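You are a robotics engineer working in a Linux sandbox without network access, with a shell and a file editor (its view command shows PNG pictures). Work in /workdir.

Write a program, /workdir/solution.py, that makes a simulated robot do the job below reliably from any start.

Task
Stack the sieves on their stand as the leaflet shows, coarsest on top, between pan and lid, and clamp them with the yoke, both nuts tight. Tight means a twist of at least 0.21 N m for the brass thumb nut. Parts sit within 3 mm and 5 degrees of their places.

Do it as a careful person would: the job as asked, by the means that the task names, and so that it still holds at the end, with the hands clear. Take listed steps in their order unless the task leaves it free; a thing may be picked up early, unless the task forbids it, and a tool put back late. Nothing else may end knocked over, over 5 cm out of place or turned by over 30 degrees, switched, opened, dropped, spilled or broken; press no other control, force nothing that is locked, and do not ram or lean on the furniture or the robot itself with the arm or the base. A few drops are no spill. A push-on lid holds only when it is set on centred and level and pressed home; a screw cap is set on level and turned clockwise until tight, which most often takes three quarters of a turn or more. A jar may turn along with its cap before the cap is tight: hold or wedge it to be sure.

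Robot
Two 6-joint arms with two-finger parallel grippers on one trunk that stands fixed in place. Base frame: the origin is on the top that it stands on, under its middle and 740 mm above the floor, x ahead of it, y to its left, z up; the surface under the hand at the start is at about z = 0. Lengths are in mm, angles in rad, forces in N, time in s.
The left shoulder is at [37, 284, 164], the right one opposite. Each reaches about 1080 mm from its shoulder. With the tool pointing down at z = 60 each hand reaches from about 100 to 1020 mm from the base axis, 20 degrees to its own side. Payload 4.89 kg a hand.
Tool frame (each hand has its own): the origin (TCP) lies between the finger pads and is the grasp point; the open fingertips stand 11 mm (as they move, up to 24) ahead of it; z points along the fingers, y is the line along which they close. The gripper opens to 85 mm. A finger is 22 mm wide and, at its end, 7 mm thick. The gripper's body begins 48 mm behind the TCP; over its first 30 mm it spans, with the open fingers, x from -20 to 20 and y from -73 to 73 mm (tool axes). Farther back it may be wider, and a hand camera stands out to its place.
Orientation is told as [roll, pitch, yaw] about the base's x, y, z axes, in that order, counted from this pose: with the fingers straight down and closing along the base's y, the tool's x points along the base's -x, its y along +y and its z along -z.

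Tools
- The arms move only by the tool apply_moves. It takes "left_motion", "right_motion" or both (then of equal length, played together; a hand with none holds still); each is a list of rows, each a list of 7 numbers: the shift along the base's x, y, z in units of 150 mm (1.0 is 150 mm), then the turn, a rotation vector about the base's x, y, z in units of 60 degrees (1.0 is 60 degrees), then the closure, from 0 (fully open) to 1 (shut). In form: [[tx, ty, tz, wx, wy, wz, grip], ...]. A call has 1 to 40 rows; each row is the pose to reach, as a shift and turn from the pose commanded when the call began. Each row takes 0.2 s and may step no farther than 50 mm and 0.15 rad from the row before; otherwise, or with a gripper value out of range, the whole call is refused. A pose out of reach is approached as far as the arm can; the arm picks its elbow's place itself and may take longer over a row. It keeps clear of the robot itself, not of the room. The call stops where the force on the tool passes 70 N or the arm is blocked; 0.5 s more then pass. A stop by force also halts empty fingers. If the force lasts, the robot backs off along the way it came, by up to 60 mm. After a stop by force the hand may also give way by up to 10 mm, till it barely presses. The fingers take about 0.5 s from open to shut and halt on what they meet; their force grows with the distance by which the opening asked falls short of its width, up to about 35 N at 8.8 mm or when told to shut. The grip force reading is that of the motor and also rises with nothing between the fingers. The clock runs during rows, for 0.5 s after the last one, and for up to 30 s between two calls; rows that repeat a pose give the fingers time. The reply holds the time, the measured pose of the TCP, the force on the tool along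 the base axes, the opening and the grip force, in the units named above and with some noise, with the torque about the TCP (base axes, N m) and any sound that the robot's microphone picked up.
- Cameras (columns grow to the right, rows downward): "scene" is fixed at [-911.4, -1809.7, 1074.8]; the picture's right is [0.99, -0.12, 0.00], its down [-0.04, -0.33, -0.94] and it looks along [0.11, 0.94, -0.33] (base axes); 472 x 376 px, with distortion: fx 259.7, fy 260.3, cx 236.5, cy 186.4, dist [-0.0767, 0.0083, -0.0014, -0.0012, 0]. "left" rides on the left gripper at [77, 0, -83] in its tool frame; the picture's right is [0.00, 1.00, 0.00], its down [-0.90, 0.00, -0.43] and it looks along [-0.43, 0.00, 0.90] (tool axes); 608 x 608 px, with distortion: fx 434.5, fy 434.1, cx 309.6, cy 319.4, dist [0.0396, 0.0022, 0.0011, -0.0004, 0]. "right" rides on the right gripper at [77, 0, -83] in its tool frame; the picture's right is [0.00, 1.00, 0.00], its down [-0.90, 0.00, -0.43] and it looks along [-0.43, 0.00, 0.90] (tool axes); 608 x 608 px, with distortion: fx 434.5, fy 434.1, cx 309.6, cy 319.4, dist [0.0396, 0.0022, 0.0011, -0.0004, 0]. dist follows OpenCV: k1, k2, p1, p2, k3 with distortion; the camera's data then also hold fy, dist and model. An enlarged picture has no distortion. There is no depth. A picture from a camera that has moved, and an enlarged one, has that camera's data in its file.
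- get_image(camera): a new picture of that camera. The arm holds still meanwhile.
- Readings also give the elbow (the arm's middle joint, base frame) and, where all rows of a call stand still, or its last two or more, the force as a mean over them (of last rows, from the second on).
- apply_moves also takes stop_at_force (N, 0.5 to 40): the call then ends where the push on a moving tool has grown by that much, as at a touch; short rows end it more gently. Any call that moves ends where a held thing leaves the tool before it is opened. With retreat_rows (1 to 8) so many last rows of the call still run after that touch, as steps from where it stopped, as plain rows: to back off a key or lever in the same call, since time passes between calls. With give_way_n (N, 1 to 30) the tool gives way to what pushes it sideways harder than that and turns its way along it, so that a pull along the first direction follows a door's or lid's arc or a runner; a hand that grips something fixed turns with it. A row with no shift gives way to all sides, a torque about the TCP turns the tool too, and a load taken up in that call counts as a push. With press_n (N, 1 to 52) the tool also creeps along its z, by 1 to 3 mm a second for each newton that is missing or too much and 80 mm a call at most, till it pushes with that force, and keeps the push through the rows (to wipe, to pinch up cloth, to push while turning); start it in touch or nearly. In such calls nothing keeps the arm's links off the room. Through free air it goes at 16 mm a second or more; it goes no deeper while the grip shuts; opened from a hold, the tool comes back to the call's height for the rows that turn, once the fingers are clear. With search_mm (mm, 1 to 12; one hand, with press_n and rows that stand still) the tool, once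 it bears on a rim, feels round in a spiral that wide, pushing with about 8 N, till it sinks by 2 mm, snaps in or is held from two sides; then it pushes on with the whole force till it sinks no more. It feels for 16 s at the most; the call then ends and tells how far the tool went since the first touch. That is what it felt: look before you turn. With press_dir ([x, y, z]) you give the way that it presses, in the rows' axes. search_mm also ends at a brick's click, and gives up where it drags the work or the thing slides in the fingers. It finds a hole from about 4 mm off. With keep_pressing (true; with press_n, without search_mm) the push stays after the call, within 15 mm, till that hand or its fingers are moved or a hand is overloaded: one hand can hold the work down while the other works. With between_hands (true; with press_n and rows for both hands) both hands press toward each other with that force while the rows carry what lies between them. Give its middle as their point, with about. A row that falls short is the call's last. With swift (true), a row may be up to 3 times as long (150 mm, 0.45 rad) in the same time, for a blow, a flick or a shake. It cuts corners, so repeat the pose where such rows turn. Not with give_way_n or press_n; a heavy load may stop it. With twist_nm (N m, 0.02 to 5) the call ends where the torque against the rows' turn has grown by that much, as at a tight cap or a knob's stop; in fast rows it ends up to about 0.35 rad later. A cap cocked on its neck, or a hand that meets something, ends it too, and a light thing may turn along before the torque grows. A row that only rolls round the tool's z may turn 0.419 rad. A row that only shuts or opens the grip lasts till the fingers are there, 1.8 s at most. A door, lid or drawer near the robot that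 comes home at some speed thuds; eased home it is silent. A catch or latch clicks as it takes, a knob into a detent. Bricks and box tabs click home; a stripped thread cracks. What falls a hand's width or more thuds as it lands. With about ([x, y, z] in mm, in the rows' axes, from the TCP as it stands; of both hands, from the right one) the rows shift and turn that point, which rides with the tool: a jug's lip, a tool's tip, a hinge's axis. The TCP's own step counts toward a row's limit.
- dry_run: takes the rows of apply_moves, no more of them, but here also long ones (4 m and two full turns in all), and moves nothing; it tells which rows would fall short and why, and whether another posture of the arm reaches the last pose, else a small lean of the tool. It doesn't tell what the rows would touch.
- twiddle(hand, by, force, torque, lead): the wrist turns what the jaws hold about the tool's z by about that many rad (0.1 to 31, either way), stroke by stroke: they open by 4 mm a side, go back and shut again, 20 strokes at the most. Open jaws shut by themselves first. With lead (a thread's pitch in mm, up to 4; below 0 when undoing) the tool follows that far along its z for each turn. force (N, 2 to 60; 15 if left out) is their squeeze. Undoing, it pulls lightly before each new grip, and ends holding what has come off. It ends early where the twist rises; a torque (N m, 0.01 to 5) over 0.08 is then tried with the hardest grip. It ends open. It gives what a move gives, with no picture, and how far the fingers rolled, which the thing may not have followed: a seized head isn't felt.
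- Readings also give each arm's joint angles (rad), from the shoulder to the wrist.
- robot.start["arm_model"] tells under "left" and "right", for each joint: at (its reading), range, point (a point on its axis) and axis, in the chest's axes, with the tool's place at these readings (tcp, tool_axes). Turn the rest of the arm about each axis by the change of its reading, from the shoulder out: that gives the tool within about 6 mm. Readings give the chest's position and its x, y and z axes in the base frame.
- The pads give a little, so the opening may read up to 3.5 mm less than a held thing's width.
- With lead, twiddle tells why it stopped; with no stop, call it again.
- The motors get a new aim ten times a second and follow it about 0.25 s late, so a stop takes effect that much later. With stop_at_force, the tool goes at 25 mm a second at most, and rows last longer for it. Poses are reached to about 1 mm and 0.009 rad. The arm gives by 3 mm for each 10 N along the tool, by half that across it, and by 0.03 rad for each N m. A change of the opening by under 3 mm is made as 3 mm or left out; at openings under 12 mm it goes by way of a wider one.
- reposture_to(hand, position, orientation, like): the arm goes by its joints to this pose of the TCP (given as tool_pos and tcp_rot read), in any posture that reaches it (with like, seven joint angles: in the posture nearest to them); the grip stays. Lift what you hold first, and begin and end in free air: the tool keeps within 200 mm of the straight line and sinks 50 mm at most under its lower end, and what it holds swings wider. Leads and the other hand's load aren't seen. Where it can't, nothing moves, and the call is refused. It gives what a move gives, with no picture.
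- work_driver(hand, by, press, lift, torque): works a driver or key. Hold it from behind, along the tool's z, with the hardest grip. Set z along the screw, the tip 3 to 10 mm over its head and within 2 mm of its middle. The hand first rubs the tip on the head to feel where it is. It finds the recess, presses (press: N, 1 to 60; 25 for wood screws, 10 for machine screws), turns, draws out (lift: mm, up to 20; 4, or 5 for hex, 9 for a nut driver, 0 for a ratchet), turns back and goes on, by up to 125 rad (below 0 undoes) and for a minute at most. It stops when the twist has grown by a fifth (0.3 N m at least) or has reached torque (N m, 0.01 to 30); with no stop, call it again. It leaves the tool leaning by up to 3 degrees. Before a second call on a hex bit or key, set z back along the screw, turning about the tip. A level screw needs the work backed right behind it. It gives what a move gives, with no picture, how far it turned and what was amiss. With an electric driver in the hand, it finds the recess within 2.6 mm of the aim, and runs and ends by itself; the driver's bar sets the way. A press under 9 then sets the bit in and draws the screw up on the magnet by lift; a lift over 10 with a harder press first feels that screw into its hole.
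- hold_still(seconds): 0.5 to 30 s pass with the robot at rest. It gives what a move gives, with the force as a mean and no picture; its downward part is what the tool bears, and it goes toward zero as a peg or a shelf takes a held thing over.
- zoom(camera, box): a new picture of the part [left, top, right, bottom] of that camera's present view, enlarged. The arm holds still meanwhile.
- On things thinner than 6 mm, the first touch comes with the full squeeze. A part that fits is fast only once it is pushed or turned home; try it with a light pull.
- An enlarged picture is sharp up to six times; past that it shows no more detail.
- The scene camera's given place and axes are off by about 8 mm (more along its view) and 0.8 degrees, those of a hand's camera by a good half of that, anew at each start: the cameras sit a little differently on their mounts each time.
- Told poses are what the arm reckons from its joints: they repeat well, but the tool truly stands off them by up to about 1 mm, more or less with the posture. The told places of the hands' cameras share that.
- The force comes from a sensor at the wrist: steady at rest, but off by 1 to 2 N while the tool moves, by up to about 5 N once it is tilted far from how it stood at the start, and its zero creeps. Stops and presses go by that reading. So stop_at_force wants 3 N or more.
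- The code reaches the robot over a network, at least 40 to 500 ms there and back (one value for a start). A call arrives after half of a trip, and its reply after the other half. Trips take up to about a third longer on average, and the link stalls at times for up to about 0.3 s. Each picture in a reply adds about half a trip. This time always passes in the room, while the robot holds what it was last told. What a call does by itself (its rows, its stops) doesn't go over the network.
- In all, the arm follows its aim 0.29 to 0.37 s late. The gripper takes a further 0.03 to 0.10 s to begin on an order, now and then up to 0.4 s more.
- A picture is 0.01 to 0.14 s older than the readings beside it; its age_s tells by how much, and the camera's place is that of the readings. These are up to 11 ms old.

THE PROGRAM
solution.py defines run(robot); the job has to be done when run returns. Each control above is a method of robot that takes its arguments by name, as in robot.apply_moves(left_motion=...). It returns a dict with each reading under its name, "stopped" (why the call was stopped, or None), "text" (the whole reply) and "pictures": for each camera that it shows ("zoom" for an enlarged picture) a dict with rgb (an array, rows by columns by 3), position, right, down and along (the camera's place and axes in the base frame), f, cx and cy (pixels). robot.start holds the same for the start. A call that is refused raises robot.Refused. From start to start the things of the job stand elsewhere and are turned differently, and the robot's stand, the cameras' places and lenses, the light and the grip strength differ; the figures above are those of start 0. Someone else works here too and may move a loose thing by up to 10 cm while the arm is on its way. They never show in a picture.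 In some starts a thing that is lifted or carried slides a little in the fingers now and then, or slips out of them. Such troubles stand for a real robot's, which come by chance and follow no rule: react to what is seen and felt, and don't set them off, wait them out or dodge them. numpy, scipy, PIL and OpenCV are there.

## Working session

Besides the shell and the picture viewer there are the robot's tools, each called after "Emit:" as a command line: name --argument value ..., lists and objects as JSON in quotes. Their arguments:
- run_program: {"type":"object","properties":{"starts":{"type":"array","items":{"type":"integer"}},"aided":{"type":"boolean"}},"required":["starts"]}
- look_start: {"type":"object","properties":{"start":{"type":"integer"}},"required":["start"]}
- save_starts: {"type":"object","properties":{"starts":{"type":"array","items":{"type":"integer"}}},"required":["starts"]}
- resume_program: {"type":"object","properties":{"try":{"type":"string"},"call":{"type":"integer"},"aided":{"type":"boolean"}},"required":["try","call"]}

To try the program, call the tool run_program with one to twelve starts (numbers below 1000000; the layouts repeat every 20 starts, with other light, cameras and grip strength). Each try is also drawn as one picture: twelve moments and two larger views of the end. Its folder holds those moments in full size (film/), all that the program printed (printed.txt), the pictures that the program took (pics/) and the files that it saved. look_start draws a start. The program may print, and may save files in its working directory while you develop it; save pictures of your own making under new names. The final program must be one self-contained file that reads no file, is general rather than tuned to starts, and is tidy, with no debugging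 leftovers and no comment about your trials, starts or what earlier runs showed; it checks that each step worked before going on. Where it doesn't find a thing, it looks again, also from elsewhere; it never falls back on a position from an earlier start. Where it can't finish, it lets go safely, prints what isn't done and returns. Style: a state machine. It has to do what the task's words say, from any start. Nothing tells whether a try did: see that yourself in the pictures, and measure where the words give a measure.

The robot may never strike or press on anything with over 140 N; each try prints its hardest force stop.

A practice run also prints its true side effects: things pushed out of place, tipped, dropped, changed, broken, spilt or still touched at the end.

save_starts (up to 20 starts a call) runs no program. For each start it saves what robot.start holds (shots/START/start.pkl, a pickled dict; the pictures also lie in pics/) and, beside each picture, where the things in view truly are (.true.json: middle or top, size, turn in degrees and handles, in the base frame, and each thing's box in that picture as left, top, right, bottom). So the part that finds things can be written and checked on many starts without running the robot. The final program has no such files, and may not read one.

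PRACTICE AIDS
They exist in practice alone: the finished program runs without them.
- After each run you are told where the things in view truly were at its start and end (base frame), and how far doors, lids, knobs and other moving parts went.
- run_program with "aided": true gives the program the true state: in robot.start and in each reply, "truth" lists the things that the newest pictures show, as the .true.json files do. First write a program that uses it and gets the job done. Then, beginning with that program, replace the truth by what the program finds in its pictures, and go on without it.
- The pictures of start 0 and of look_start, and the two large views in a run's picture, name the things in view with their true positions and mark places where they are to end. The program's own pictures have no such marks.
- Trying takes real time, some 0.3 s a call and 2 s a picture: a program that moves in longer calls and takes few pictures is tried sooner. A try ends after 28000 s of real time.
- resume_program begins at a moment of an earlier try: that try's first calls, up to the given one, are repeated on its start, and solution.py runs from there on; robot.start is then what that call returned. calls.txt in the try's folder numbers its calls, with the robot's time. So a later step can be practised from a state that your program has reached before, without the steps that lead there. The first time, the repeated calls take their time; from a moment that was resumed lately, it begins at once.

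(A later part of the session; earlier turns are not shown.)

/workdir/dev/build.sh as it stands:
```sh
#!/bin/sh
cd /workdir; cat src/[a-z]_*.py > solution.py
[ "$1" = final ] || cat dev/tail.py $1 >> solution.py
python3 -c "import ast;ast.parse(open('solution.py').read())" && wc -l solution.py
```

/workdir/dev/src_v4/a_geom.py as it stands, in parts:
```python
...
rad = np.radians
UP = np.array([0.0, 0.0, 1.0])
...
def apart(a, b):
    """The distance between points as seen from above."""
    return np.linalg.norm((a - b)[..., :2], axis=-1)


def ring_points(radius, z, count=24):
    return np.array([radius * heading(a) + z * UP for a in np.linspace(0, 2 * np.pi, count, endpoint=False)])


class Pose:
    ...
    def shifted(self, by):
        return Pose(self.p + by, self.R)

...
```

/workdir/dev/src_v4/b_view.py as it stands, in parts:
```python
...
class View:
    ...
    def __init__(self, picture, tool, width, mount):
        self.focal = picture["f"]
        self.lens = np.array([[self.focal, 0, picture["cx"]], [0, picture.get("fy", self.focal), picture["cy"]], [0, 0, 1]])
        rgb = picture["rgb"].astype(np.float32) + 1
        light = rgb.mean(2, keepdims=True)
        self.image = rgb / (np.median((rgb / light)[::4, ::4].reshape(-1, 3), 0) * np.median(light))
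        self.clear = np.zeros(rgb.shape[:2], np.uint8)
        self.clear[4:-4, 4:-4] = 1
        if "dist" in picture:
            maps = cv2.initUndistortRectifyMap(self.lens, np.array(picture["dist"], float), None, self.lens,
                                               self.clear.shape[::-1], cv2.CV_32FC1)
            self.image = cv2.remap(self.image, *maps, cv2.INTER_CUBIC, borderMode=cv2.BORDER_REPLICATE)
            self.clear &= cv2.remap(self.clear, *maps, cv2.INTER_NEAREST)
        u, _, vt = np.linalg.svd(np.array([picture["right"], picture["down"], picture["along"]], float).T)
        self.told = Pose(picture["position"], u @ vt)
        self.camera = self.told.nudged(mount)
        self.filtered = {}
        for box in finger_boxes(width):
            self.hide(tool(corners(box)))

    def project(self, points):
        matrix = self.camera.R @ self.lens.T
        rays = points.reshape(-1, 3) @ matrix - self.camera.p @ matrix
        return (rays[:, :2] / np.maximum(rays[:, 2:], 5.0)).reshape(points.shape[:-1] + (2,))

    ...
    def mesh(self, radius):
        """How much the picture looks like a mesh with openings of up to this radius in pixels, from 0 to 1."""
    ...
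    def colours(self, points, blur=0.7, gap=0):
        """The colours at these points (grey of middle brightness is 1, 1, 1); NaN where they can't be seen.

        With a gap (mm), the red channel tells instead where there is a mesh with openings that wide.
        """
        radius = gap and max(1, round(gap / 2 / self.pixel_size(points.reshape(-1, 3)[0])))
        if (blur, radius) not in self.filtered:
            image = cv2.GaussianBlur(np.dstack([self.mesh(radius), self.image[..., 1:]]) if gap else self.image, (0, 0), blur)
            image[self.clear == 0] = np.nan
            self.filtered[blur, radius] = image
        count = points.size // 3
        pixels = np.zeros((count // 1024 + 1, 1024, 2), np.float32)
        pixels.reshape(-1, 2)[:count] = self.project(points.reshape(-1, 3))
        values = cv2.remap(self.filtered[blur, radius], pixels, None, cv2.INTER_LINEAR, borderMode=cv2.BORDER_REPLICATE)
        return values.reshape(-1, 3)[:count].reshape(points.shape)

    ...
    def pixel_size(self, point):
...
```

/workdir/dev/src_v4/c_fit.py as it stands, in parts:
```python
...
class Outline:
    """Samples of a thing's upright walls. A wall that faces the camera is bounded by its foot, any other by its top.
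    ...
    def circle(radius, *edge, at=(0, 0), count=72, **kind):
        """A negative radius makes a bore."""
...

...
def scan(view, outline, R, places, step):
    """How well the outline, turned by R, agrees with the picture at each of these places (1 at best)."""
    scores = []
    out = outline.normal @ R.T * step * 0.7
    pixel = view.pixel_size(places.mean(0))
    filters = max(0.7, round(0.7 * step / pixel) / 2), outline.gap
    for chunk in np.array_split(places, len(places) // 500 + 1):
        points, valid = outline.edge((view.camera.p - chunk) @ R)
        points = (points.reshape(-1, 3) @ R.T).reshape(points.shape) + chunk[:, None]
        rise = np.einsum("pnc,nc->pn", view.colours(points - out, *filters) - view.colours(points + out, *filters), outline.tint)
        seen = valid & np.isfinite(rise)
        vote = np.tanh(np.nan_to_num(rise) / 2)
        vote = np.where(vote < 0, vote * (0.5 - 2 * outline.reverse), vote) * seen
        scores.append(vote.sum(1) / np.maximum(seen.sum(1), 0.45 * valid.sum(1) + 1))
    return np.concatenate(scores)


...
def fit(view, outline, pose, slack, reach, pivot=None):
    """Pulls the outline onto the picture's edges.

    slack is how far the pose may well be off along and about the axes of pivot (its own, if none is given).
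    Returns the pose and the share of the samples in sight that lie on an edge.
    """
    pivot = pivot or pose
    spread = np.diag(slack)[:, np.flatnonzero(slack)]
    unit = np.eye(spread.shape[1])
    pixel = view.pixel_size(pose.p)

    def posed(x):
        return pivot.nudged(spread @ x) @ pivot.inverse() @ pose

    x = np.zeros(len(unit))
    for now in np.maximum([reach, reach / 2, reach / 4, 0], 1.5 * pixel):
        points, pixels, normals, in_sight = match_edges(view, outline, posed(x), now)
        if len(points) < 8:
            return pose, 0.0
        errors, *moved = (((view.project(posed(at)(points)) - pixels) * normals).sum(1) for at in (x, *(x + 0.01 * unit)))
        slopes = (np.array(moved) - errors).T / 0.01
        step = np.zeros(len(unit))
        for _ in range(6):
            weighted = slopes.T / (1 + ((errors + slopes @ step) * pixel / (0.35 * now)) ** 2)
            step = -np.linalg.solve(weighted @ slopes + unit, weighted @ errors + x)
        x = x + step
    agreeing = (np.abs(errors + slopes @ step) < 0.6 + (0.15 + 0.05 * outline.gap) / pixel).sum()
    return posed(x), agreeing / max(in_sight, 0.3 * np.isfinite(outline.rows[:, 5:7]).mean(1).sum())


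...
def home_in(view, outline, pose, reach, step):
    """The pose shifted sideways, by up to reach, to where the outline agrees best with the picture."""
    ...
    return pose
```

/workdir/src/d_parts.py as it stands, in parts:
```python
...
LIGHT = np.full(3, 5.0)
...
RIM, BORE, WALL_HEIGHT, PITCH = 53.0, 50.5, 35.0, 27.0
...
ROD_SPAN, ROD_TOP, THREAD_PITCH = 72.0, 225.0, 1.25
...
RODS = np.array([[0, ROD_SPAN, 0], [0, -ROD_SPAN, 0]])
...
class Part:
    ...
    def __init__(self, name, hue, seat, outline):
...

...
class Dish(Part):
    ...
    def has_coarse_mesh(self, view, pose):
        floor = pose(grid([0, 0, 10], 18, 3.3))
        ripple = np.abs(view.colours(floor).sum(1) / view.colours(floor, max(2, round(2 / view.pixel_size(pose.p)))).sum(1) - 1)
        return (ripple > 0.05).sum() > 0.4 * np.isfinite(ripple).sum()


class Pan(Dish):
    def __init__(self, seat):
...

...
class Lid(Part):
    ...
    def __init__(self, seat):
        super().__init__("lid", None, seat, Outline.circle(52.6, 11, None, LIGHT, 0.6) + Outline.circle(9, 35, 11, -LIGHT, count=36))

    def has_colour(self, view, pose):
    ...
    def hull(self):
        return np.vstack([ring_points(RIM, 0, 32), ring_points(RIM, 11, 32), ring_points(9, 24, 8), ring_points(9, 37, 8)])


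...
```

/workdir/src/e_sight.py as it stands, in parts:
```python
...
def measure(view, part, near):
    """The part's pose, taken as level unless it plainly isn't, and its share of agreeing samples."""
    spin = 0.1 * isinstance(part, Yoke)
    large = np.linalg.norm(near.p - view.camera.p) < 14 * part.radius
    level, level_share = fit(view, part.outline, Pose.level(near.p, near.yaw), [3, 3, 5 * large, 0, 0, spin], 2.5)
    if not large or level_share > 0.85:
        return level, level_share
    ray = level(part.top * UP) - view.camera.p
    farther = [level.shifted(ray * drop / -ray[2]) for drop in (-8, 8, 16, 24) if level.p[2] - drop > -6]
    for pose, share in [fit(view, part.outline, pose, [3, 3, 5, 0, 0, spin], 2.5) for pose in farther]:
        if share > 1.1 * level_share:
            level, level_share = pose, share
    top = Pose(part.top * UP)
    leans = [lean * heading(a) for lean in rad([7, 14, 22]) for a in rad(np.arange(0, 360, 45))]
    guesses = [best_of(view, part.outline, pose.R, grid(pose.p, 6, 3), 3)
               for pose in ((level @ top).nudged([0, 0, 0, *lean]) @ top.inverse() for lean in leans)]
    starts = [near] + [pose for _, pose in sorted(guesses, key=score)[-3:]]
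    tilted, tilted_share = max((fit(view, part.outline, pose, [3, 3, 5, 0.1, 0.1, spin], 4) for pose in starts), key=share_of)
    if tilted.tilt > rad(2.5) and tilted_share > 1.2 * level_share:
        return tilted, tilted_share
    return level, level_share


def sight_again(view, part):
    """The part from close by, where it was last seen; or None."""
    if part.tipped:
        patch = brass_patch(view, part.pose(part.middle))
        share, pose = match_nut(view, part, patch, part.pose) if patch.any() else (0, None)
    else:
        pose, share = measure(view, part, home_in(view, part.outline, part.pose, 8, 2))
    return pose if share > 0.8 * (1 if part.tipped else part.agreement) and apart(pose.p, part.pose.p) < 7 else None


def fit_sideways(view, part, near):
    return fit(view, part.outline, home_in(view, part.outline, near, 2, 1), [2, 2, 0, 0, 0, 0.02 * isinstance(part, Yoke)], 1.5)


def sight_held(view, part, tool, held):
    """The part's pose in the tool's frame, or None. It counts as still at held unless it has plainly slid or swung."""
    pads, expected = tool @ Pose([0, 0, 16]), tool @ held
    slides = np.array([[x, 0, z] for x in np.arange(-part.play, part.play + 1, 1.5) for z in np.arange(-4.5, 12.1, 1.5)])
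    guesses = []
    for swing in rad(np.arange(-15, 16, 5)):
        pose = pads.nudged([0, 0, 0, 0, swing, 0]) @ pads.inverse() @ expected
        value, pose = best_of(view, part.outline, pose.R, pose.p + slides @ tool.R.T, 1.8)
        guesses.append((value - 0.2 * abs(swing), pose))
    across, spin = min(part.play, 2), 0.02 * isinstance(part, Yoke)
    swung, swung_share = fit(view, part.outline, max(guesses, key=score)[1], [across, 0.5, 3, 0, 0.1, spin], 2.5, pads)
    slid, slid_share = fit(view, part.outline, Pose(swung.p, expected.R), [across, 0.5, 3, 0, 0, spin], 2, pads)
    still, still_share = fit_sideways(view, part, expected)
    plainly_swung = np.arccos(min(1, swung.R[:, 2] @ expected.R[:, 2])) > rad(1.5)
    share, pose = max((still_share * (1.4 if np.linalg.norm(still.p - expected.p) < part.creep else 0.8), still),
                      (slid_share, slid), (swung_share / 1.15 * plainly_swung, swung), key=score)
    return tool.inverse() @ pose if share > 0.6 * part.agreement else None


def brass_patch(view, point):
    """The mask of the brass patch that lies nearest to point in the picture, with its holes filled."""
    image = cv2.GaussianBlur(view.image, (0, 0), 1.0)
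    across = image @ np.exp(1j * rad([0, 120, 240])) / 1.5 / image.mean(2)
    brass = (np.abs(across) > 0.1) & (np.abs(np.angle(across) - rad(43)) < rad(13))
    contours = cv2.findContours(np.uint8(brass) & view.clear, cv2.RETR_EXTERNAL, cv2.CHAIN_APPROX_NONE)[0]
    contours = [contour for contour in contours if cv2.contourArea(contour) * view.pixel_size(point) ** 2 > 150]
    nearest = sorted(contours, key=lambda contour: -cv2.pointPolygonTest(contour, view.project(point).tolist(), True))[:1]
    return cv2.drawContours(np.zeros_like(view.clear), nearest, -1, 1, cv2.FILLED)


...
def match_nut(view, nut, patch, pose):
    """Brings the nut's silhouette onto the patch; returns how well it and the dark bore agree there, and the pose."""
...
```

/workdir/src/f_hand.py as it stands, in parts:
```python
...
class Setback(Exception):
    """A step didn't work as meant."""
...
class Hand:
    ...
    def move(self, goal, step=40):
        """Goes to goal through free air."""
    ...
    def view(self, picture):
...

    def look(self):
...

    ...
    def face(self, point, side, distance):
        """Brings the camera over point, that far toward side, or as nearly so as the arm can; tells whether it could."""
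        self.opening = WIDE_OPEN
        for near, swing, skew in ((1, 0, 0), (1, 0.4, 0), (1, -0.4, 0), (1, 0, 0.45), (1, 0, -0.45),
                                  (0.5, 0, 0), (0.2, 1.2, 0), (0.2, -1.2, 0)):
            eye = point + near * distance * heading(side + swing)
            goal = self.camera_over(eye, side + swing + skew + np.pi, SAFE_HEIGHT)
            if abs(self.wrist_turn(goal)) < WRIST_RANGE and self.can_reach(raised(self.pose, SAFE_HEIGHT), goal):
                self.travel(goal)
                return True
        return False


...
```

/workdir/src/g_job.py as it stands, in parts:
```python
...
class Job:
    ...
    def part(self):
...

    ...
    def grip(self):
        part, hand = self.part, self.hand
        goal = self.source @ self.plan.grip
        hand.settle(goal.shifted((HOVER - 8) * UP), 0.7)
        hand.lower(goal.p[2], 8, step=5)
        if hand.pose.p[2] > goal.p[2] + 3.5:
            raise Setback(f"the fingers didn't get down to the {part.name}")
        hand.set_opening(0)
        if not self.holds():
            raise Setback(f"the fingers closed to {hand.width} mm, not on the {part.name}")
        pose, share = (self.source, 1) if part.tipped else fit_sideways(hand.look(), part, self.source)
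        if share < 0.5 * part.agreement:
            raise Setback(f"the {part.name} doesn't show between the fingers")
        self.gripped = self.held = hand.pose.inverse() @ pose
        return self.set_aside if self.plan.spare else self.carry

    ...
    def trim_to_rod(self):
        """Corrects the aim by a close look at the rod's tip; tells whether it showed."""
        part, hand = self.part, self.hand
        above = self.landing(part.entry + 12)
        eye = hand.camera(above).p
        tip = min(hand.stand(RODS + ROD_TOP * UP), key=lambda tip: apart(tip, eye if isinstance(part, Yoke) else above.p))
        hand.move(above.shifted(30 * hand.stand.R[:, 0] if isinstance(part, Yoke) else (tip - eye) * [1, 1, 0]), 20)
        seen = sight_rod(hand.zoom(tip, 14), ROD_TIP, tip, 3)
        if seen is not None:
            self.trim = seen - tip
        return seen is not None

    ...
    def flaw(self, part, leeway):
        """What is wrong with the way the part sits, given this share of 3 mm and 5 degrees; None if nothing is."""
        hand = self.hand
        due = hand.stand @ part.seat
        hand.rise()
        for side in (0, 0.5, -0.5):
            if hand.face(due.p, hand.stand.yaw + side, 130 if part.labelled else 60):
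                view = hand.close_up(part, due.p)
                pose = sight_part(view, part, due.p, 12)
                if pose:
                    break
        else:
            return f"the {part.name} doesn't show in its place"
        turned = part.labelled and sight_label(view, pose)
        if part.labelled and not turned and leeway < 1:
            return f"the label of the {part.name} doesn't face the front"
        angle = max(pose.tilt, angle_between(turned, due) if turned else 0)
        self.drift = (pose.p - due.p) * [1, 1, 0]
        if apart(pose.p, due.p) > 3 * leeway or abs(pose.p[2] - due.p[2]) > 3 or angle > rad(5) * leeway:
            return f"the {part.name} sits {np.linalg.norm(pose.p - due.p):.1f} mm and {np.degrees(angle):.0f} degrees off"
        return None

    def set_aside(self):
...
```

```bash
cd /workdir && cat > dev/sub.py <<'EOF'
def sub(path, old, new):
    path='/workdir/src/'+path
    s = open(path).read()
    assert s.count(old) == 1, (path, old, s.count(old))
    open(path, 'w').write(s.replace(old, new))
EOF
python3 - <<'EOF'
exec(open('/workdir/dev/sub.py').read())
sub('b_view.py','''        self.lens = np.array([[self.focal, 0, picture["cx"]], [0, picture.get("fy", self.focal), picture["cy"]], [0, 0, 1]])
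''','''        self.lens = np.array([[self.focal, 0, picture["cx"]],
                              [0, picture.get("fy", self.focal), picture["cy"]],
                              [0, 0, 1]])
''')
sub('b_view.py','''            image = cv2.GaussianBlur(np.dstack([self.mesh(radius), self.image[..., 1:]]) if gap else self.image, (0, 0), blur)
''','''            image = np.dstack([self.mesh(radius), self.image[..., 1:]]) if gap else self.image
            image = cv2.GaussianBlur(image, (0, 0), blur)
''')
sub('c_fit.py','''        rise = np.einsum("pnc,nc->pn", view.colours(points - out, *filters) - view.colours(points + out, *filters), outline.tint)
''','''        inside, outside = view.colours(points - out, *filters), view.colours(points + out, *filters)
        rise = np.einsum("pnc,nc->pn", inside - outside, outline.tint)
''')
sub('c_fit.py','''        errors, *moved = (((view.project(posed(at)(points)) - pixels) * normals).sum(1) for at in (x, *(x + 0.01 * unit)))
''','''        errors, *moved = (((view.project(posed(at)(points)) - pixels) * normals).sum(1)
                          for at in (x, *(x + 0.01 * unit)))
''')
sub('d_parts.py','''        ripple = np.abs(view.colours(floor).sum(1) / view.colours(floor, max(2, round(2 / view.pixel_size(pose.p)))).sum(1) - 1)
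''','''        smooth = view.colours(floor, max(2, round(2 / view.pixel_size(pose.p))))
        ripple = np.abs(view.colours(floor).sum(1) / smooth.sum(1) - 1)
''')
sub('d_parts.py','''        super().__init__("lid", None, seat, Outline.circle(52.6, 11, None, LIGHT, 0.6) + Outline.circle(9, 35, 11, -LIGHT, count=36))
''','''        disc, knob = Outline.circle(52.6, 11, None, LIGHT, 0.6), Outline.circle(9, 35, 11, -LIGHT, count=36)
        super().__init__("lid", None, seat, disc + knob)
''')
sub('d_parts.py','''        return np.vstack([ring_points(RIM, 0, 32), ring_points(RIM, 11, 32), ring_points(9, 24, 8), ring_points(9, 37, 8)])
''','''        return np.vstack([ring_points(RIM, z, 32) for z in (0, 11)] + [ring_points(9, z, 8) for z in (24, 37)])
''')
sub('e_sight.py','''    tilted, tilted_share = max((fit(view, part.outline, pose, [3, 3, 5, 0.1, 0.1, spin], 4) for pose in starts), key=share_of)
''','''    fits = [fit(view, part.outline, pose, [3, 3, 5, 0.1, 0.1, spin], 4) for pose in starts]
    tilted, tilted_share = max(fits, key=share_of)
''')
sub('e_sight.py','''def fit_sideways(view, part, near):
    return fit(view, part.outline, home_in(view, part.outline, near, 2, 1), [2, 2, 0, 0, 0, 0.02 * isinstance(part, Yoke)], 1.5)
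''','''def fit_sideways(view, part, near):
    """The part's pose and its share of agreeing samples, given that it is at most shifted a little from near."""
    slack = [2, 2, 0, 0, 0, 0.02 * isinstance(part, Yoke)]
    return fit(view, part.outline, home_in(view, part.outline, near, 2, 1), slack, 1.5)
''')
sub('e_sight.py','''    slides = np.array([[x, 0, z] for x in np.arange(-part.play, part.play + 1, 1.5) for z in np.arange(-4.5, 12.1, 1.5)])
''','''    slides = np.array([[x, 0, z] for x in np.arange(-part.play, part.play + 1, 1.5)
                       for z in np.arange(-4.5, 12.1, 1.5)])
''')
sub('e_sight.py','''    nearest = sorted(contours, key=lambda contour: -cv2.pointPolygonTest(contour, view.project(point).tolist(), True))[:1]
''','''    pixel = view.project(point).tolist()
    nearest = sorted(contours, key=lambda contour: -cv2.pointPolygonTest(contour, pixel, True))[:1]
''')
sub('f_hand.py','''        """Brings the camera over point, that far toward side, or as nearly so as the arm can; tells whether it could."""
''','''        """Puts the camera that far toward side from point, or as nearly so as the arm can; tells whether it could."""
''')
sub('g_job.py','''        tip = min(hand.stand(RODS + ROD_TOP * UP), key=lambda tip: apart(tip, eye if isinstance(part, Yoke) else above.p))
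        hand.move(above.shifted(30 * hand.stand.R[:, 0] if isinstance(part, Yoke) else (tip - eye) * [1, 1, 0]), 20)
''','''        tips = hand.stand(RODS + ROD_TOP * UP)
        if isinstance(part, Yoke):
            tip, aside = tips[apart(tips, eye).argmin()], 30 * hand.stand.R[:, 0]
        else:
            tip = tips[apart(tips, above.p).argmin()]
            aside = (tip - eye) * [1, 1, 0]
        hand.move(above.shifted(aside), 20)
''')
sub('g_job.py','''        if apart(pose.p, due.p) > 3 * leeway or abs(pose.p[2] - due.p[2]) > 3 or angle > rad(5) * leeway:
            return f"the {part.name} sits {np.linalg.norm(pose.p - due.p):.1f} mm and {np.degrees(angle):.0f} degrees off"
''','''        if apart(pose.p, due.p) > 3 * leeway or abs(pose.p[2] - due.p[2]) > 3 or angle > rad(5) * leeway:
            distance = np.linalg.norm(pose.p - due.p)
            return f"the {part.name} sits {distance:.1f} mm and {np.degrees(angle):.0f} degrees off"
''')
sub('g_job.py','''        pose, share = (self.source, 1) if part.tipped else fit_sideways(hand.look(), part, self.source)
        if share < 0.5 * part.agreement:
            raise Setback(f"the {part.name} doesn't show between the fingers")
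        self.gripped''','''        pose = self.source
        if not part.tipped:
            pose, share = fit_sideways(hand.look(), part, pose)
            if share < 0.5 * part.agreement:
                raise Setback(f"the {part.name} doesn't show between the fingers")
        self.gripped''')
sub('e_sight.py','''    if part.tipped:
        patch = brass_patch(view, part.pose(part.middle))
        share, pose = match_nut(view, part, patch, part.pose) if patch.any() else (0, None)
    else:
        pose, share = measure(view, part, home_in(view, part.outline, part.pose, 8, 2))
    return pose if share > 0.8 * (1 if part.tipped else part.agreement) and apart(pose.p, part.pose.p) < 7 else None
''','''    if part.tipped:
        patch = brass_patch(view, part.pose(part.middle))
        agreement, pose = match_nut(view, part, patch, part.pose) if patch.any() else (0, None)
        shows = agreement > 0.8
    else:
        pose, share = measure(view, part, home_in(view, part.outline, part.pose, 8, 2))
        shows = share > 0.8 * part.agreement
    return pose if shows and apart(pose.p, part.pose.p) < 7 else None
''')
EOF
awk 'length>120 {print FILENAME":"FNR": "$0}' src/*.py; sh dev/build.sh
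```

```text
1675 solution.py
```

```bash
cd /workdir && sh dev/build.sh dev/x_drop.py
```

```text
1700 solution.py
```

Emit:
run_program --starts '[107,116,111]' --aided true

```text
start 107: the program ran to its end; ended at 1549 s after 775 calls; force stops 0; side effects: sv nut1 was dropped, not set down; sv nut0 was dropped, not set down; picture: runs/020_start107/film.png
truly, at the start (base frame, mm): sieve stand middle [309.0, 13.0, 112.0], turned -92.0 degrees; receiver pan middle [326.0, -192.0, 22.0], turned -88.0 degrees; blue sieve middle [437.0, 353.0, 22.0], turned -120.0 degrees; green sieve middle [460.0, -186.0, 22.0], turned -101.0 degrees; yellow sieve middle [297.0, 217.0, 22.0], turned -86.0 degrees; red sieve middle [437.0, 217.0, 22.0], turned -69.0 degrees; black sieve middle [297.0, 353.0, 22.0], turned -52.0 degrees; sieve lid middle [465.0, -322.0, 23.0], turned -88.0 degrees; clamp yoke middle [236.0, -263.0, 17.0], turned -88.0 degrees; sieve stack leaflet middle [659.0, -28.0, 133.0], turned -92.0 degrees; sieve clamp tray middle [367.0, -258.0, 6.0], turned -88.0 degrees; sieve tray middle [365.0, 285.0, 5.0], turned -90.0 degrees
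truly, at the end (base frame, mm): sieve stand middle [309.0, 13.0, 112.0], turned -92.0 degrees; receiver pan middle [309.0, 13.0, 40.0], turned -41.0 degrees; blue sieve middle [309.0, 13.0, 67.0], turned -91.0 degrees; green sieve middle [309.0, 13.0, 94.0], turned -92.0 degrees; yellow sieve middle [310.0, 13.0, 121.0], turned -91.0 degrees; red sieve middle [310.0, 13.0, 148.0], turned -91.0 degrees; black sieve middle [309.0, 13.0, 175.0], turned -90.0 degrees; sieve lid middle [309.0, 13.0, 203.0], turned -42.0 degrees; clamp yoke middle [309.0, 13.0, 202.0], turned -92.0 degrees; sieve tray middle [365.0, 285.0, 5.0], turned -90.0 degrees; sieve clamp tray middle [367.0, -258.0, 6.0], turned -88.0 degrees
truly, parts that move: card tray right inner wall turns from 90 (shut) to 0 (open) degrees: 0 at the start, 0 to 0 on the way, 0 at the end
465s DROP 1 150 [ 413. -293.  150.] tries 1 [([344.0, -292.0, 12.0], 156.0, 180), ([333.0, -362.0, 12.0], 92.0, 0)]
591s DROP 2 70 [ 365. -249.   70.] tries 3 [([338.0, -250.0, 12.0], 78.0, 0), ([333.0, -362.0, 12.0], 92.0, 0)]
620s DROP 3 150 [ 342. -321.  150.] tries 1 [([285.0, -352.0, 12.0], -117.0, 180), ([333.0, -362.0, 12.0], 92.0, 0)]
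650s DROP 4 70 [ 347. -292.   70.] tries 1 [([285.0, -352.0, 12.0], -117.0, 180), ([299.0, -323.0, 12.0], -135.0, 180)]
782s DROP 5 70 [ 416. -253.   70.] tries 3 [([285.0, -352.0, 12.0], -117.0, 180), ([364.0, -228.0, 12.0], 50.0, 180)]
914s DROP 6 150 [ 394. -236.  150.] tries 3 [([285.0, -352.0, 12.0], -117.0, 180), ([365.0, -242.0, 12.0], 111.0, 0)]
945s DROP 7 220 [ 385. -260.  220.] tries 1 [([285.0, -352.0, 12.0], -117.0, 180), ([360.0, -250.0, 12.0], 36.0, 0)]
976s DROP 8 110 [ 367. -287.  110.] tries 1 [([285.0, -352.0, 12.0], -117.0, 180), ([345.0, -287.0, 12.0], 2.0, 0)]

start 116: the program ran to its end; ended at 1449 s after 759 calls; force stops 0; side effects: sv nut0 was dropped, not set down; picture: runs/020_start116/film.png
truly, at the start (base frame, mm): sieve stand middle [305.0, -40.0, 112.0], turned -90.0 degrees; receiver pan middle [328.0, -253.0, 22.0], turned -91.0 degrees; blue sieve middle [437.0, 303.0, 22.0], turned -120.0 degrees; green sieve middle [462.0, -255.0, 22.0], turned -104.0 degrees; yellow sieve middle [297.0, 167.0, 22.0], turned -86.0 degrees; red sieve middle [437.0, 167.0, 22.0], turned -69.0 degrees; black sieve middle [297.0, 303.0, 22.0], turned -52.0 degrees; sieve lid middle [471.0, -410.0, 23.0], turned -50.0 degrees; clamp yoke middle [234.0, -319.0, 17.0], turned -91.0 degrees; sieve stack leaflet middle [640.0, -40.0, 133.0], turned -90.0 degrees; sieve tray middle [365.0, 235.0, 5.0], turned -90.0 degrees; sieve clamp tray middle [365.0, -321.0, 6.0], turned -91.0 degrees
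truly, at the end (base frame, mm): sieve stand middle [305.0, -40.0, 112.0], turned -90.0 degrees; receiver pan middle [305.0, -40.0, 40.0], turned 4.0 degrees; blue sieve middle [305.0, -40.0, 67.0], turned -90.0 degrees; green sieve middle [305.0, -40.0, 94.0], turned -90.0 degrees; yellow sieve middle [305.0, -39.0, 121.0], turned -90.0 degrees; red sieve middle [305.0, -39.0, 148.0], turned -92.0 degrees; black sieve middle [305.0, -39.0, 175.0], turned -90.0 degrees; sieve lid middle [305.0, -39.0, 203.0], turned 10.0 degrees; clamp yoke middle [305.0, -40.0, 202.0], turned -90.0 degrees; brass thumb nut middle [305.0, 32.0, 216.0], turned 65.0 degrees; sieve clamp tray middle [365.0, -321.0, 6.0], turned -91.0 degrees
truly, parts that move: card tray right inner wall turns from 90 (shut) to 0 (open) degrees: 0 at the start, 0 to 0 on the way, 0 at the end
114s carry the move was stopped in row 5 (right hand): the held thing left the tool; the commanded pose is now the measur
434s DROP 1 70 [ 356. -363.   70.] tries 1 [([349.0, -354.0, 17.0], 99.0, 90), ([315.0, -419.0, 12.0], 75.0, 0)]
561s DROP 2 220 [340. 205. 220.] tries 3 [([160.0, 250.0, 8.0], -172.0, 0), ([315.0, -419.0, 12.0], 75.0, 0)]
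594s DROP 3 150 [349. 291. 150.] tries 1 [([255.0, 308.0, 12.0], 98.0, 0), ([315.0, -419.0, 12.0], 75.0, 0)]
624s DROP 4 110 [359. 208. 110.] tries 1 [([228.0, 140.0, 17.0], 69.0, 90), ([315.0, -419.0, 12.0], 75.0, 0)]
682s grip the fingers closed to 0.0 mm, not on the first nut
726s DROP 5 220 [353. 249. 220.] tries 3 [([461.0, -41.0, 13.0], -175.0, 90), ([315.0, -419.0, 12.0], 75.0, 0)]
818s DROP 6 150 [ 425. -346.  150.] tries 2 [([398.0, -355.0, 12.0], -94.0, 0), ([315.0, -419.0, 12.0], 75.0, 0)]
844s DROP 7 70 [ 398. -349.   70.] tries 1 [([371.0, -345.0, 12.0], -113.0, 0), ([315.0, -419.0, 12.0], 75.0, 0)]
869s DROP 8 150 [ 338. -356.  150.] tries 1 [([339.0, -431.0, 12.0], 134.0, 0), ([314.0, -419.0, 12.0], 74.0, 0)]

start 111: the program ran to its end; ended at 879 s after 628 calls; force stops 0; side effects: none; picture: runs/020_start111/film.png
truly, at the start (base frame, mm): sieve stand middle [319.0, -33.0, 112.0], turned -94.0 degrees; receiver pan middle [327.0, -247.0, 22.0], turned -90.0 degrees; blue sieve middle [442.0, 316.0, 22.0], turned -120.0 degrees; green sieve middle [461.0, -247.0, 22.0], turned -103.0 degrees; red sieve middle [441.0, 180.0, 22.0], turned -69.0 degrees; black sieve middle [302.0, 317.0, 22.0], turned -52.0 degrees; sieve lid middle [461.0, -383.0, 23.0], turned -90.0 degrees; clamp yoke middle [234.0, -315.0, 17.0], turned -90.0 degrees; brass thumb nut middle [346.0, -375.0, 12.0], turned -175.0 degrees; sieve stack leaflet middle [651.0, 11.0, 133.0], turned -92.0 degrees; sieve clamp tray middle [365.0, -315.0, 6.0], turned -90.0 degrees; sieve tray middle [370.0, 248.0, 5.0], turned -90.0 degrees
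truly, at the end (base frame, mm): sieve stand middle [319.0, -33.0, 112.0], turned -94.0 degrees; receiver pan middle [319.0, -33.0, 41.0], turned 2.0 degrees; green sieve middle [319.0, -33.0, 95.0], turned -95.0 degrees; yellow sieve middle [319.0, -33.0, 122.0], turned -94.0 degrees; red sieve middle [318.0, -33.0, 149.0], turned -93.0 degrees; black sieve middle [318.0, -33.0, 176.0], turned -94.0 degrees; sieve lid middle [318.0, -32.0, 204.0], turned -34.0 degrees; clamp yoke middle [319.0, -33.0, 202.0], turned -94.0 degrees; brass thumb nut middle [299.0, 180.0, 17.0], turned -65.0 degrees; sieve tray middle [370.0, 248.0, 5.0], turned -90.0 degrees; sieve stack leaflet middle [651.0, 11.0, 133.0], turned -92.0 degrees; sieve clamp tray middle [365.0, -315.0, 6.0], turned -90.0 degrees
truly, parts that move: card tray right outer wall turns from 90 (shut) to 0 (open) degrees: 0 at the start, 0 to 0 on the way, 0 at the end; card tray right inner wall turns from 90 (shut) to 0 (open) degrees: 0 at the start, 0 to 0 on the way, 0 at the end
114s approach the pan isn't where it was
468s DROP 1 220 [ 358. -275.  220.] tries 1 [([160.0, -424.0, 8.0], 71.0, 180), ([327.0, -417.0, 12.0], 90.0, 0)]
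498s DROP 2 220 [ 378. -322.  220.] tries 1 [([160.0, -424.0, 8.0], 71.0, 180), ([51.0, -292.0, 13.0], -157.0, 90)]
536s approach the first nut isn't where it was
709s grip the fingers closed to 25.2 mm, not on the first nut
806s set_aside the move was stopped in row 3 (left hand): the held thing left the tool; the commanded pose is now the measure
835s set_aside the move was stopped in row 4 (left hand): the held thing left the tool; the commanded pose is now the measure
879s The first nut won't go into its place.
```

```bash
cd /workdir && ls runs/020_start107 runs/019_start116; for r in 018_start106 018_start107 019_start106 019_start107 019_start116; do echo == $r; tail -12 runs/$r/printed.txt | cut -c1-220; done; grep -n -E "^ *[0-9.]+ #[0-9]+ (PRINT|SET_ASIDE|SEAT|RUN_DOWN|TIGHTEN|FINISH|CHOOSE)" runs/020_start107/log.txt | tail -32 | cut -c1-250
```

```text
runs/019_start116:
calls.pkl
calls.txt
film
film.png
log.txt
pics
printed.txt
solution.py

runs/020_start107:
calls.pkl
calls.txt
film
film.png
log.txt
pics
printed.txt
solution.py
== 018_start106
390s DROP 1 220 [ 334. -386.  220.] tries 1 [([335.0, -380.0, 12.0], 83.0, 0), ([322.0, -432.0, 12.0], -127.0, 0)]
416s DROP 2 150 [ 435. -367.  150.] tries 1 [([430.0, -367.0, 12.0], 84.0, 0), ([322.0, -432.0, 12.0], -127.0, 0)]
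438s DROP 3 220 [ 396. -317.  220.] tries 1 [([394.0, -313.0, 12.0], 84.0, 0), ([322.0, -432.0, 12.0], -127.0, 0)]
463s DROP 4 60 [ 329. -265.   60.] tries 1 [([328.0, -269.0, 12.0], 84.0, 0), ([322.0, -432.0, 12.0], -127.0, 0)]
485s DROP 5 220 [ 388. -317.  220.] tries 1 [([154.0, -287.0, 8.0], -150.0, 0), ([322.0, -432.0, 12.0], -127.0, 0)]
510s DROP 6 280 [ 402. -290.  280.] tries 1 [([403.0, -288.0, 12.0], -129.0, 0)]
533s DROP 7 280 [ 373. -269.  280.] tries 1 [([374.0, -282.0, 12.0], -34.0, 0)]
== 018_start107
434s DROP 1 220 [ 415. -305.  220.] tries 1 [([386.0, -341.0, 12.0], -128.0, 180), ([333.0, -362.0, 12.0], 92.0, 0)]
548s DROP 2 60 [ 340. -238.   60.] tries 3 [([339.0, -236.0, 12.0], -92.0, 0), ([333.0, -362.0, 12.0], 92.0, 0)]
579s DROP 3 220 [ 304. -347.  220.] tries 1 [([298.0, -337.0, 12.0], -33.0, 0), ([333.0, -362.0, 12.0], 92.0, 0)]
606s DROP 4 60 [ 311. -303.   60.] tries 1 [([312.0, -300.0, 12.0], -39.0, 0), ([333.0, -362.0, 12.0], 92.0, 0)]
638s DROP 5 60 [ 419. -246.   60.] tries 1 [([420.0, -249.0, 12.0], -32.0, 0), ([333.0, -362.0, 12.0], 92.0, 0)]
665s DROP 6 220 [ 385. -220.  220.] tries 1 [([387.0, -219.0, 12.0], 7.0, 0), ([333.0, -362.0, 12.0], 92.0, 0)]
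689s DROP 7 280 [ 370. -256.  280.] tries 1 [([321.0, -253.0, 12.0], -178.0, 180), ([333.0, -362.0, 12.0], 92.0, 0)]
== 019_start106
775s DROP 8 110 [ 422. -353.  110.] tries 1 [([222.0, -202.0, 18.0], 159.0, 90), ([150.0, -405.0, 8.0], -164.0, 180)]
782s choose_grip no grip on the first nut is in reach
811s choose_grip no grip on the first nut is in reach
842s choose_grip no grip on the first nut is in reach
873s choose_grip no grip on the first nut is in reach
905s choose_grip no grip on the first nut is in reach
938s choose_grip no grip on the first nut is in reach
970s choose_grip no grip on the first nut is in reach
1002s choose_grip no grip on the first nut is in reach
1034s choose_grip no grip on the first nut is in reach
1067s choose_grip no grip on the first nut is in reach
1067s The first nut won't go into its place.
== 019_start107
1039s DROP 8 110 [ 367. -287.  110.] tries 1 [([342.0, -283.0, 12.0], -170.0, 0), ([226.0, -258.0, 17.0], -9.0, 90)]
1221s choose_grip no grip on the second nut is in reach
1236s choose_grip no grip on the second nut is in reach
1251s choose_grip no grip on the second nut is in reach
1265s choose_grip no grip on the second nut is in reach
1279s choose_grip no grip on the second nut is in reach
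1293s choose_grip no grip on the second nut is in reach
1307s choose_grip no grip on the second nut is in reach
1322s choose_grip no grip on the second nut is in reach
1337s choose_grip no grip on the second nut is in reach
1351s choose_grip no grip on the second nut is in reach
1351s The second nut won't go into its place.
== 019_start116
739s set_aside the move was stopped in row 8 (right hand): the held thing left the tool; the commanded pose is now the measur
1018s choose_grip no grip on the second nut is in reach
1090s choose_grip no grip on the second nut is in reach
1136s choose_grip no grip on the second nut is in reach
1183s choose_grip no grip on the second nut is in reach
1227s choose_grip no grip on the second nut is in reach
1286s choose_grip no grip on the second nut is in reach
1336s choose_grip no grip on the second nut is in reach
1386s choose_grip no grip on the second nut is in reach
1428s choose_grip no grip on the second nut is in reach
1475s choose_grip no grip on the second nut is in reach
1475s The second nut won't go into its place.
233: 593.3 #408 CHOOSE_GRIP first nut right cost 7.4 pick 36 lean 0 spare None T [([338.0, -250.0, 12.0], 78.0, 0), ([333.0, -362.0, 12.0], 92.0, 0)] cpu 1.0
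236: 620.2 #422 PRINT DROP 3 150 [ 342. -321.  150.] tries 1 [([285.0, -352.0, 12.0], -117.0, 180), ([333.0, -362.0, 12.0], 92.0, 0)]
241: 623.1 #428 CHOOSE_GRIP first nut right cost 7.4 pick 0 lean 0 spare None T [([285.0, -352.0, 12.0], -117.0, 180), ([333.0, -362.0, 12.0], 92.0, 0)] cpu 0.8
244: 649.7 #442 PRINT DROP 4 70 [ 347. -292.   70.] tries 1 [([285.0, -352.0, 12.0], -117.0, 180), ([299.0, -323.0, 12.0], -135.0, 180)]
251: 659.1 #453 CHOOSE_GRIP first nut right cost 12.9 pick -60 lean 130 spare [ 335.6 -198.8   20.6] yaw 144.0 tilt 97.0 T [([285.0, -352.0, 12.0], -117.0, 180), ([299.0, -323.0, 12.0], -135.0, 180)] cpu 3.4
255: 696.7 #465 SET_ASIDE first nut  T [([285.0, -352.0, 12.0], -117.0, 180), ([330.0, -195.0, 17.0], -126.0, 90)] cpu 0.0
261: 711.4 #477 CHOOSE_GRIP first nut right cost 6.2 pick 0 lean 40 spare [ 459.7 -187.5    4.7] yaw 36.0 tilt 7.0 T [([330.0, -195.0, 17.0], -126.0, 90)] cpu 2.3
265: 744.9 #489 SET_ASIDE first nut  T [([285.0, -352.0, 12.0], -117.0, 180), ([460.0, -189.0, 12.0], 54.0, 0)] cpu 0.0
271: 756.9 #501 CHOOSE_GRIP first nut right cost 7.4 pick 24 lean 0 spare None T [([460.0, -189.0, 12.0], 54.0, 0)] cpu 1.1
274: 781.7 #515 PRINT DROP 5 70 [ 416. -253.   70.] tries 3 [([285.0, -352.0, 12.0], -117.0, 180), ([364.0, -228.0, 12.0], 50.0, 180)]
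281: 790.7 #526 CHOOSE_GRIP first nut right cost 12.5 pick 60 lean 130 spare [ 335.6 -198.8   20.6] yaw 144.0 tilt 97.0 T [([285.0, -352.0, 12.0], -117.0, 180), ([364.0, -228.0, 12.0], 50.0, 180)] cpu 3.1
285: 830.3 #538 SET_ASIDE first nut  T [([285.0, -352.0, 12.0], -117.0, 180), ([328.0, -198.0, 17.0], -125.0, 90)] cpu 0.0
291: 844.8 #550 CHOOSE_GRIP first nut right cost 5.7 pick 0 lean 40 spare [ 459.7 -187.5    4.7] yaw 36.0 tilt 7.0 T [([328.0, -198.0, 17.0], -125.0, 90)] cpu 2.2
295: 878.4 #562 SET_ASIDE first nut  T [([285.0, -352.0, 12.0], -117.0, 180), ([459.0, -189.0, 12.0], 90.0, 0)] cpu 0.0
301: 890.3 #574 CHOOSE_GRIP first nut right cost 7.4 pick 36 lean 0 spare None T [([459.0, -189.0, 12.0], 90.0, 0)] cpu 1.0
304: 914.1 #588 PRINT DROP 6 150 [ 394. -236.  150.] tries 3 [([285.0, -352.0, 12.0], -117.0, 180), ([365.0, -242.0, 12.0], 111.0, 0)]
309: 916.9 #594 CHOOSE_GRIP first nut right cost 7.4 pick 36 lean 0 spare None T [([285.0, -352.0, 12.0], -117.0, 180), ([365.0, -242.0, 12.0], 111.0, 0)] cpu 0.9
312: 945.0 #609 PRINT DROP 7 220 [ 385. -260.  220.] tries 1 [([285.0, -352.0, 12.0], -117.0, 180), ([360.0, -250.0, 12.0], 36.0, 0)]
317: 947.6 #615 CHOOSE_GRIP first nut right cost 7.4 pick 24 lean 0 spare None T [([285.0, -352.0, 12.0], -117.0, 180), ([360.0, -250.0, 12.0], 36.0, 0)] cpu 1.0
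320: 975.6 #629 PRINT DROP 8 110 [ 367. -287.  110.] tries 1 [([285.0, -352.0, 12.0], -117.0, 180), ([345.0, -287.0, 12.0], 2.0, 0)]
324: 977.9 #634 CHOOSE_GRIP first nut right cost 7.4 pick 24 lean 0 spare None T [([285.0, -352.0, 12.0], -117.0, 180), ([345.0, -287.0, 12.0], 2.0, 0)] cpu 1.0
334:1015.2 #658 SEAT first nut  T [([307.0, -59.0, 223.0], -25.0, 0)] cpu 0.0
340:1152.6 #665 RUN_DOWN first nut  T [([307.0, -59.0, 217.0], -117.0, 0)] cpu 0.3
344:1157.4 #671 CHOOSE_GRIP second nut right cost 11.7 pick -12 lean 130 spare [ 335.6 -198.8   20.6] yaw 144.0 tilt 97.0 T [([285.0, -352.0, 12.0], -117.0, 180)] cpu 2.9
348:1192.1 #683 SET_ASIDE second nut  T [([330.0, -196.0, 17.0], 53.0, 90)] cpu 0.0
353:1205.7 #692 CHOOSE_GRIP second nut right cost 6.1 pick 0 lean 40 spare [ 459.7 -187.5    4.7] yaw 36.0 tilt 7.0 T [([330.0, -196.0, 17.0], 53.0, 90), ([307.0, -59.0, 217.0], -117.0, 0)] cpu 1.9
357:1239.8 #704 SET_ASIDE second nut  T [([460.0, -189.0, 12.0], -20.0, 0)] cpu 0.0
362:1249.9 #713 CHOOSE_GRIP second nut right cost 7.6 pick 36 lean 0 spare None T [([460.0, -189.0, 12.0], -20.0, 0), ([307.0, -59.0, 217.0], -117.0, 0)] cpu 0.9
372:1282.2 #733 SEAT second nut  T [([311.0, 85.0, 223.0], 26.0, 0)] cpu 0.0
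378:1421.5 #741 RUN_DOWN second nut  T [([311.0, 85.0, 217.0], -73.0, 0)] cpu 0.4
389:1544.1 #773 TIGHTEN second nut  T [([311.0, 85.0, 216.0], -69.0, 0)] cpu 0.9
390:1549.2 #775 FINISH second nut  T [([311.0, 85.0, 216.0], -69.0, 0)] cpu 0.0
```

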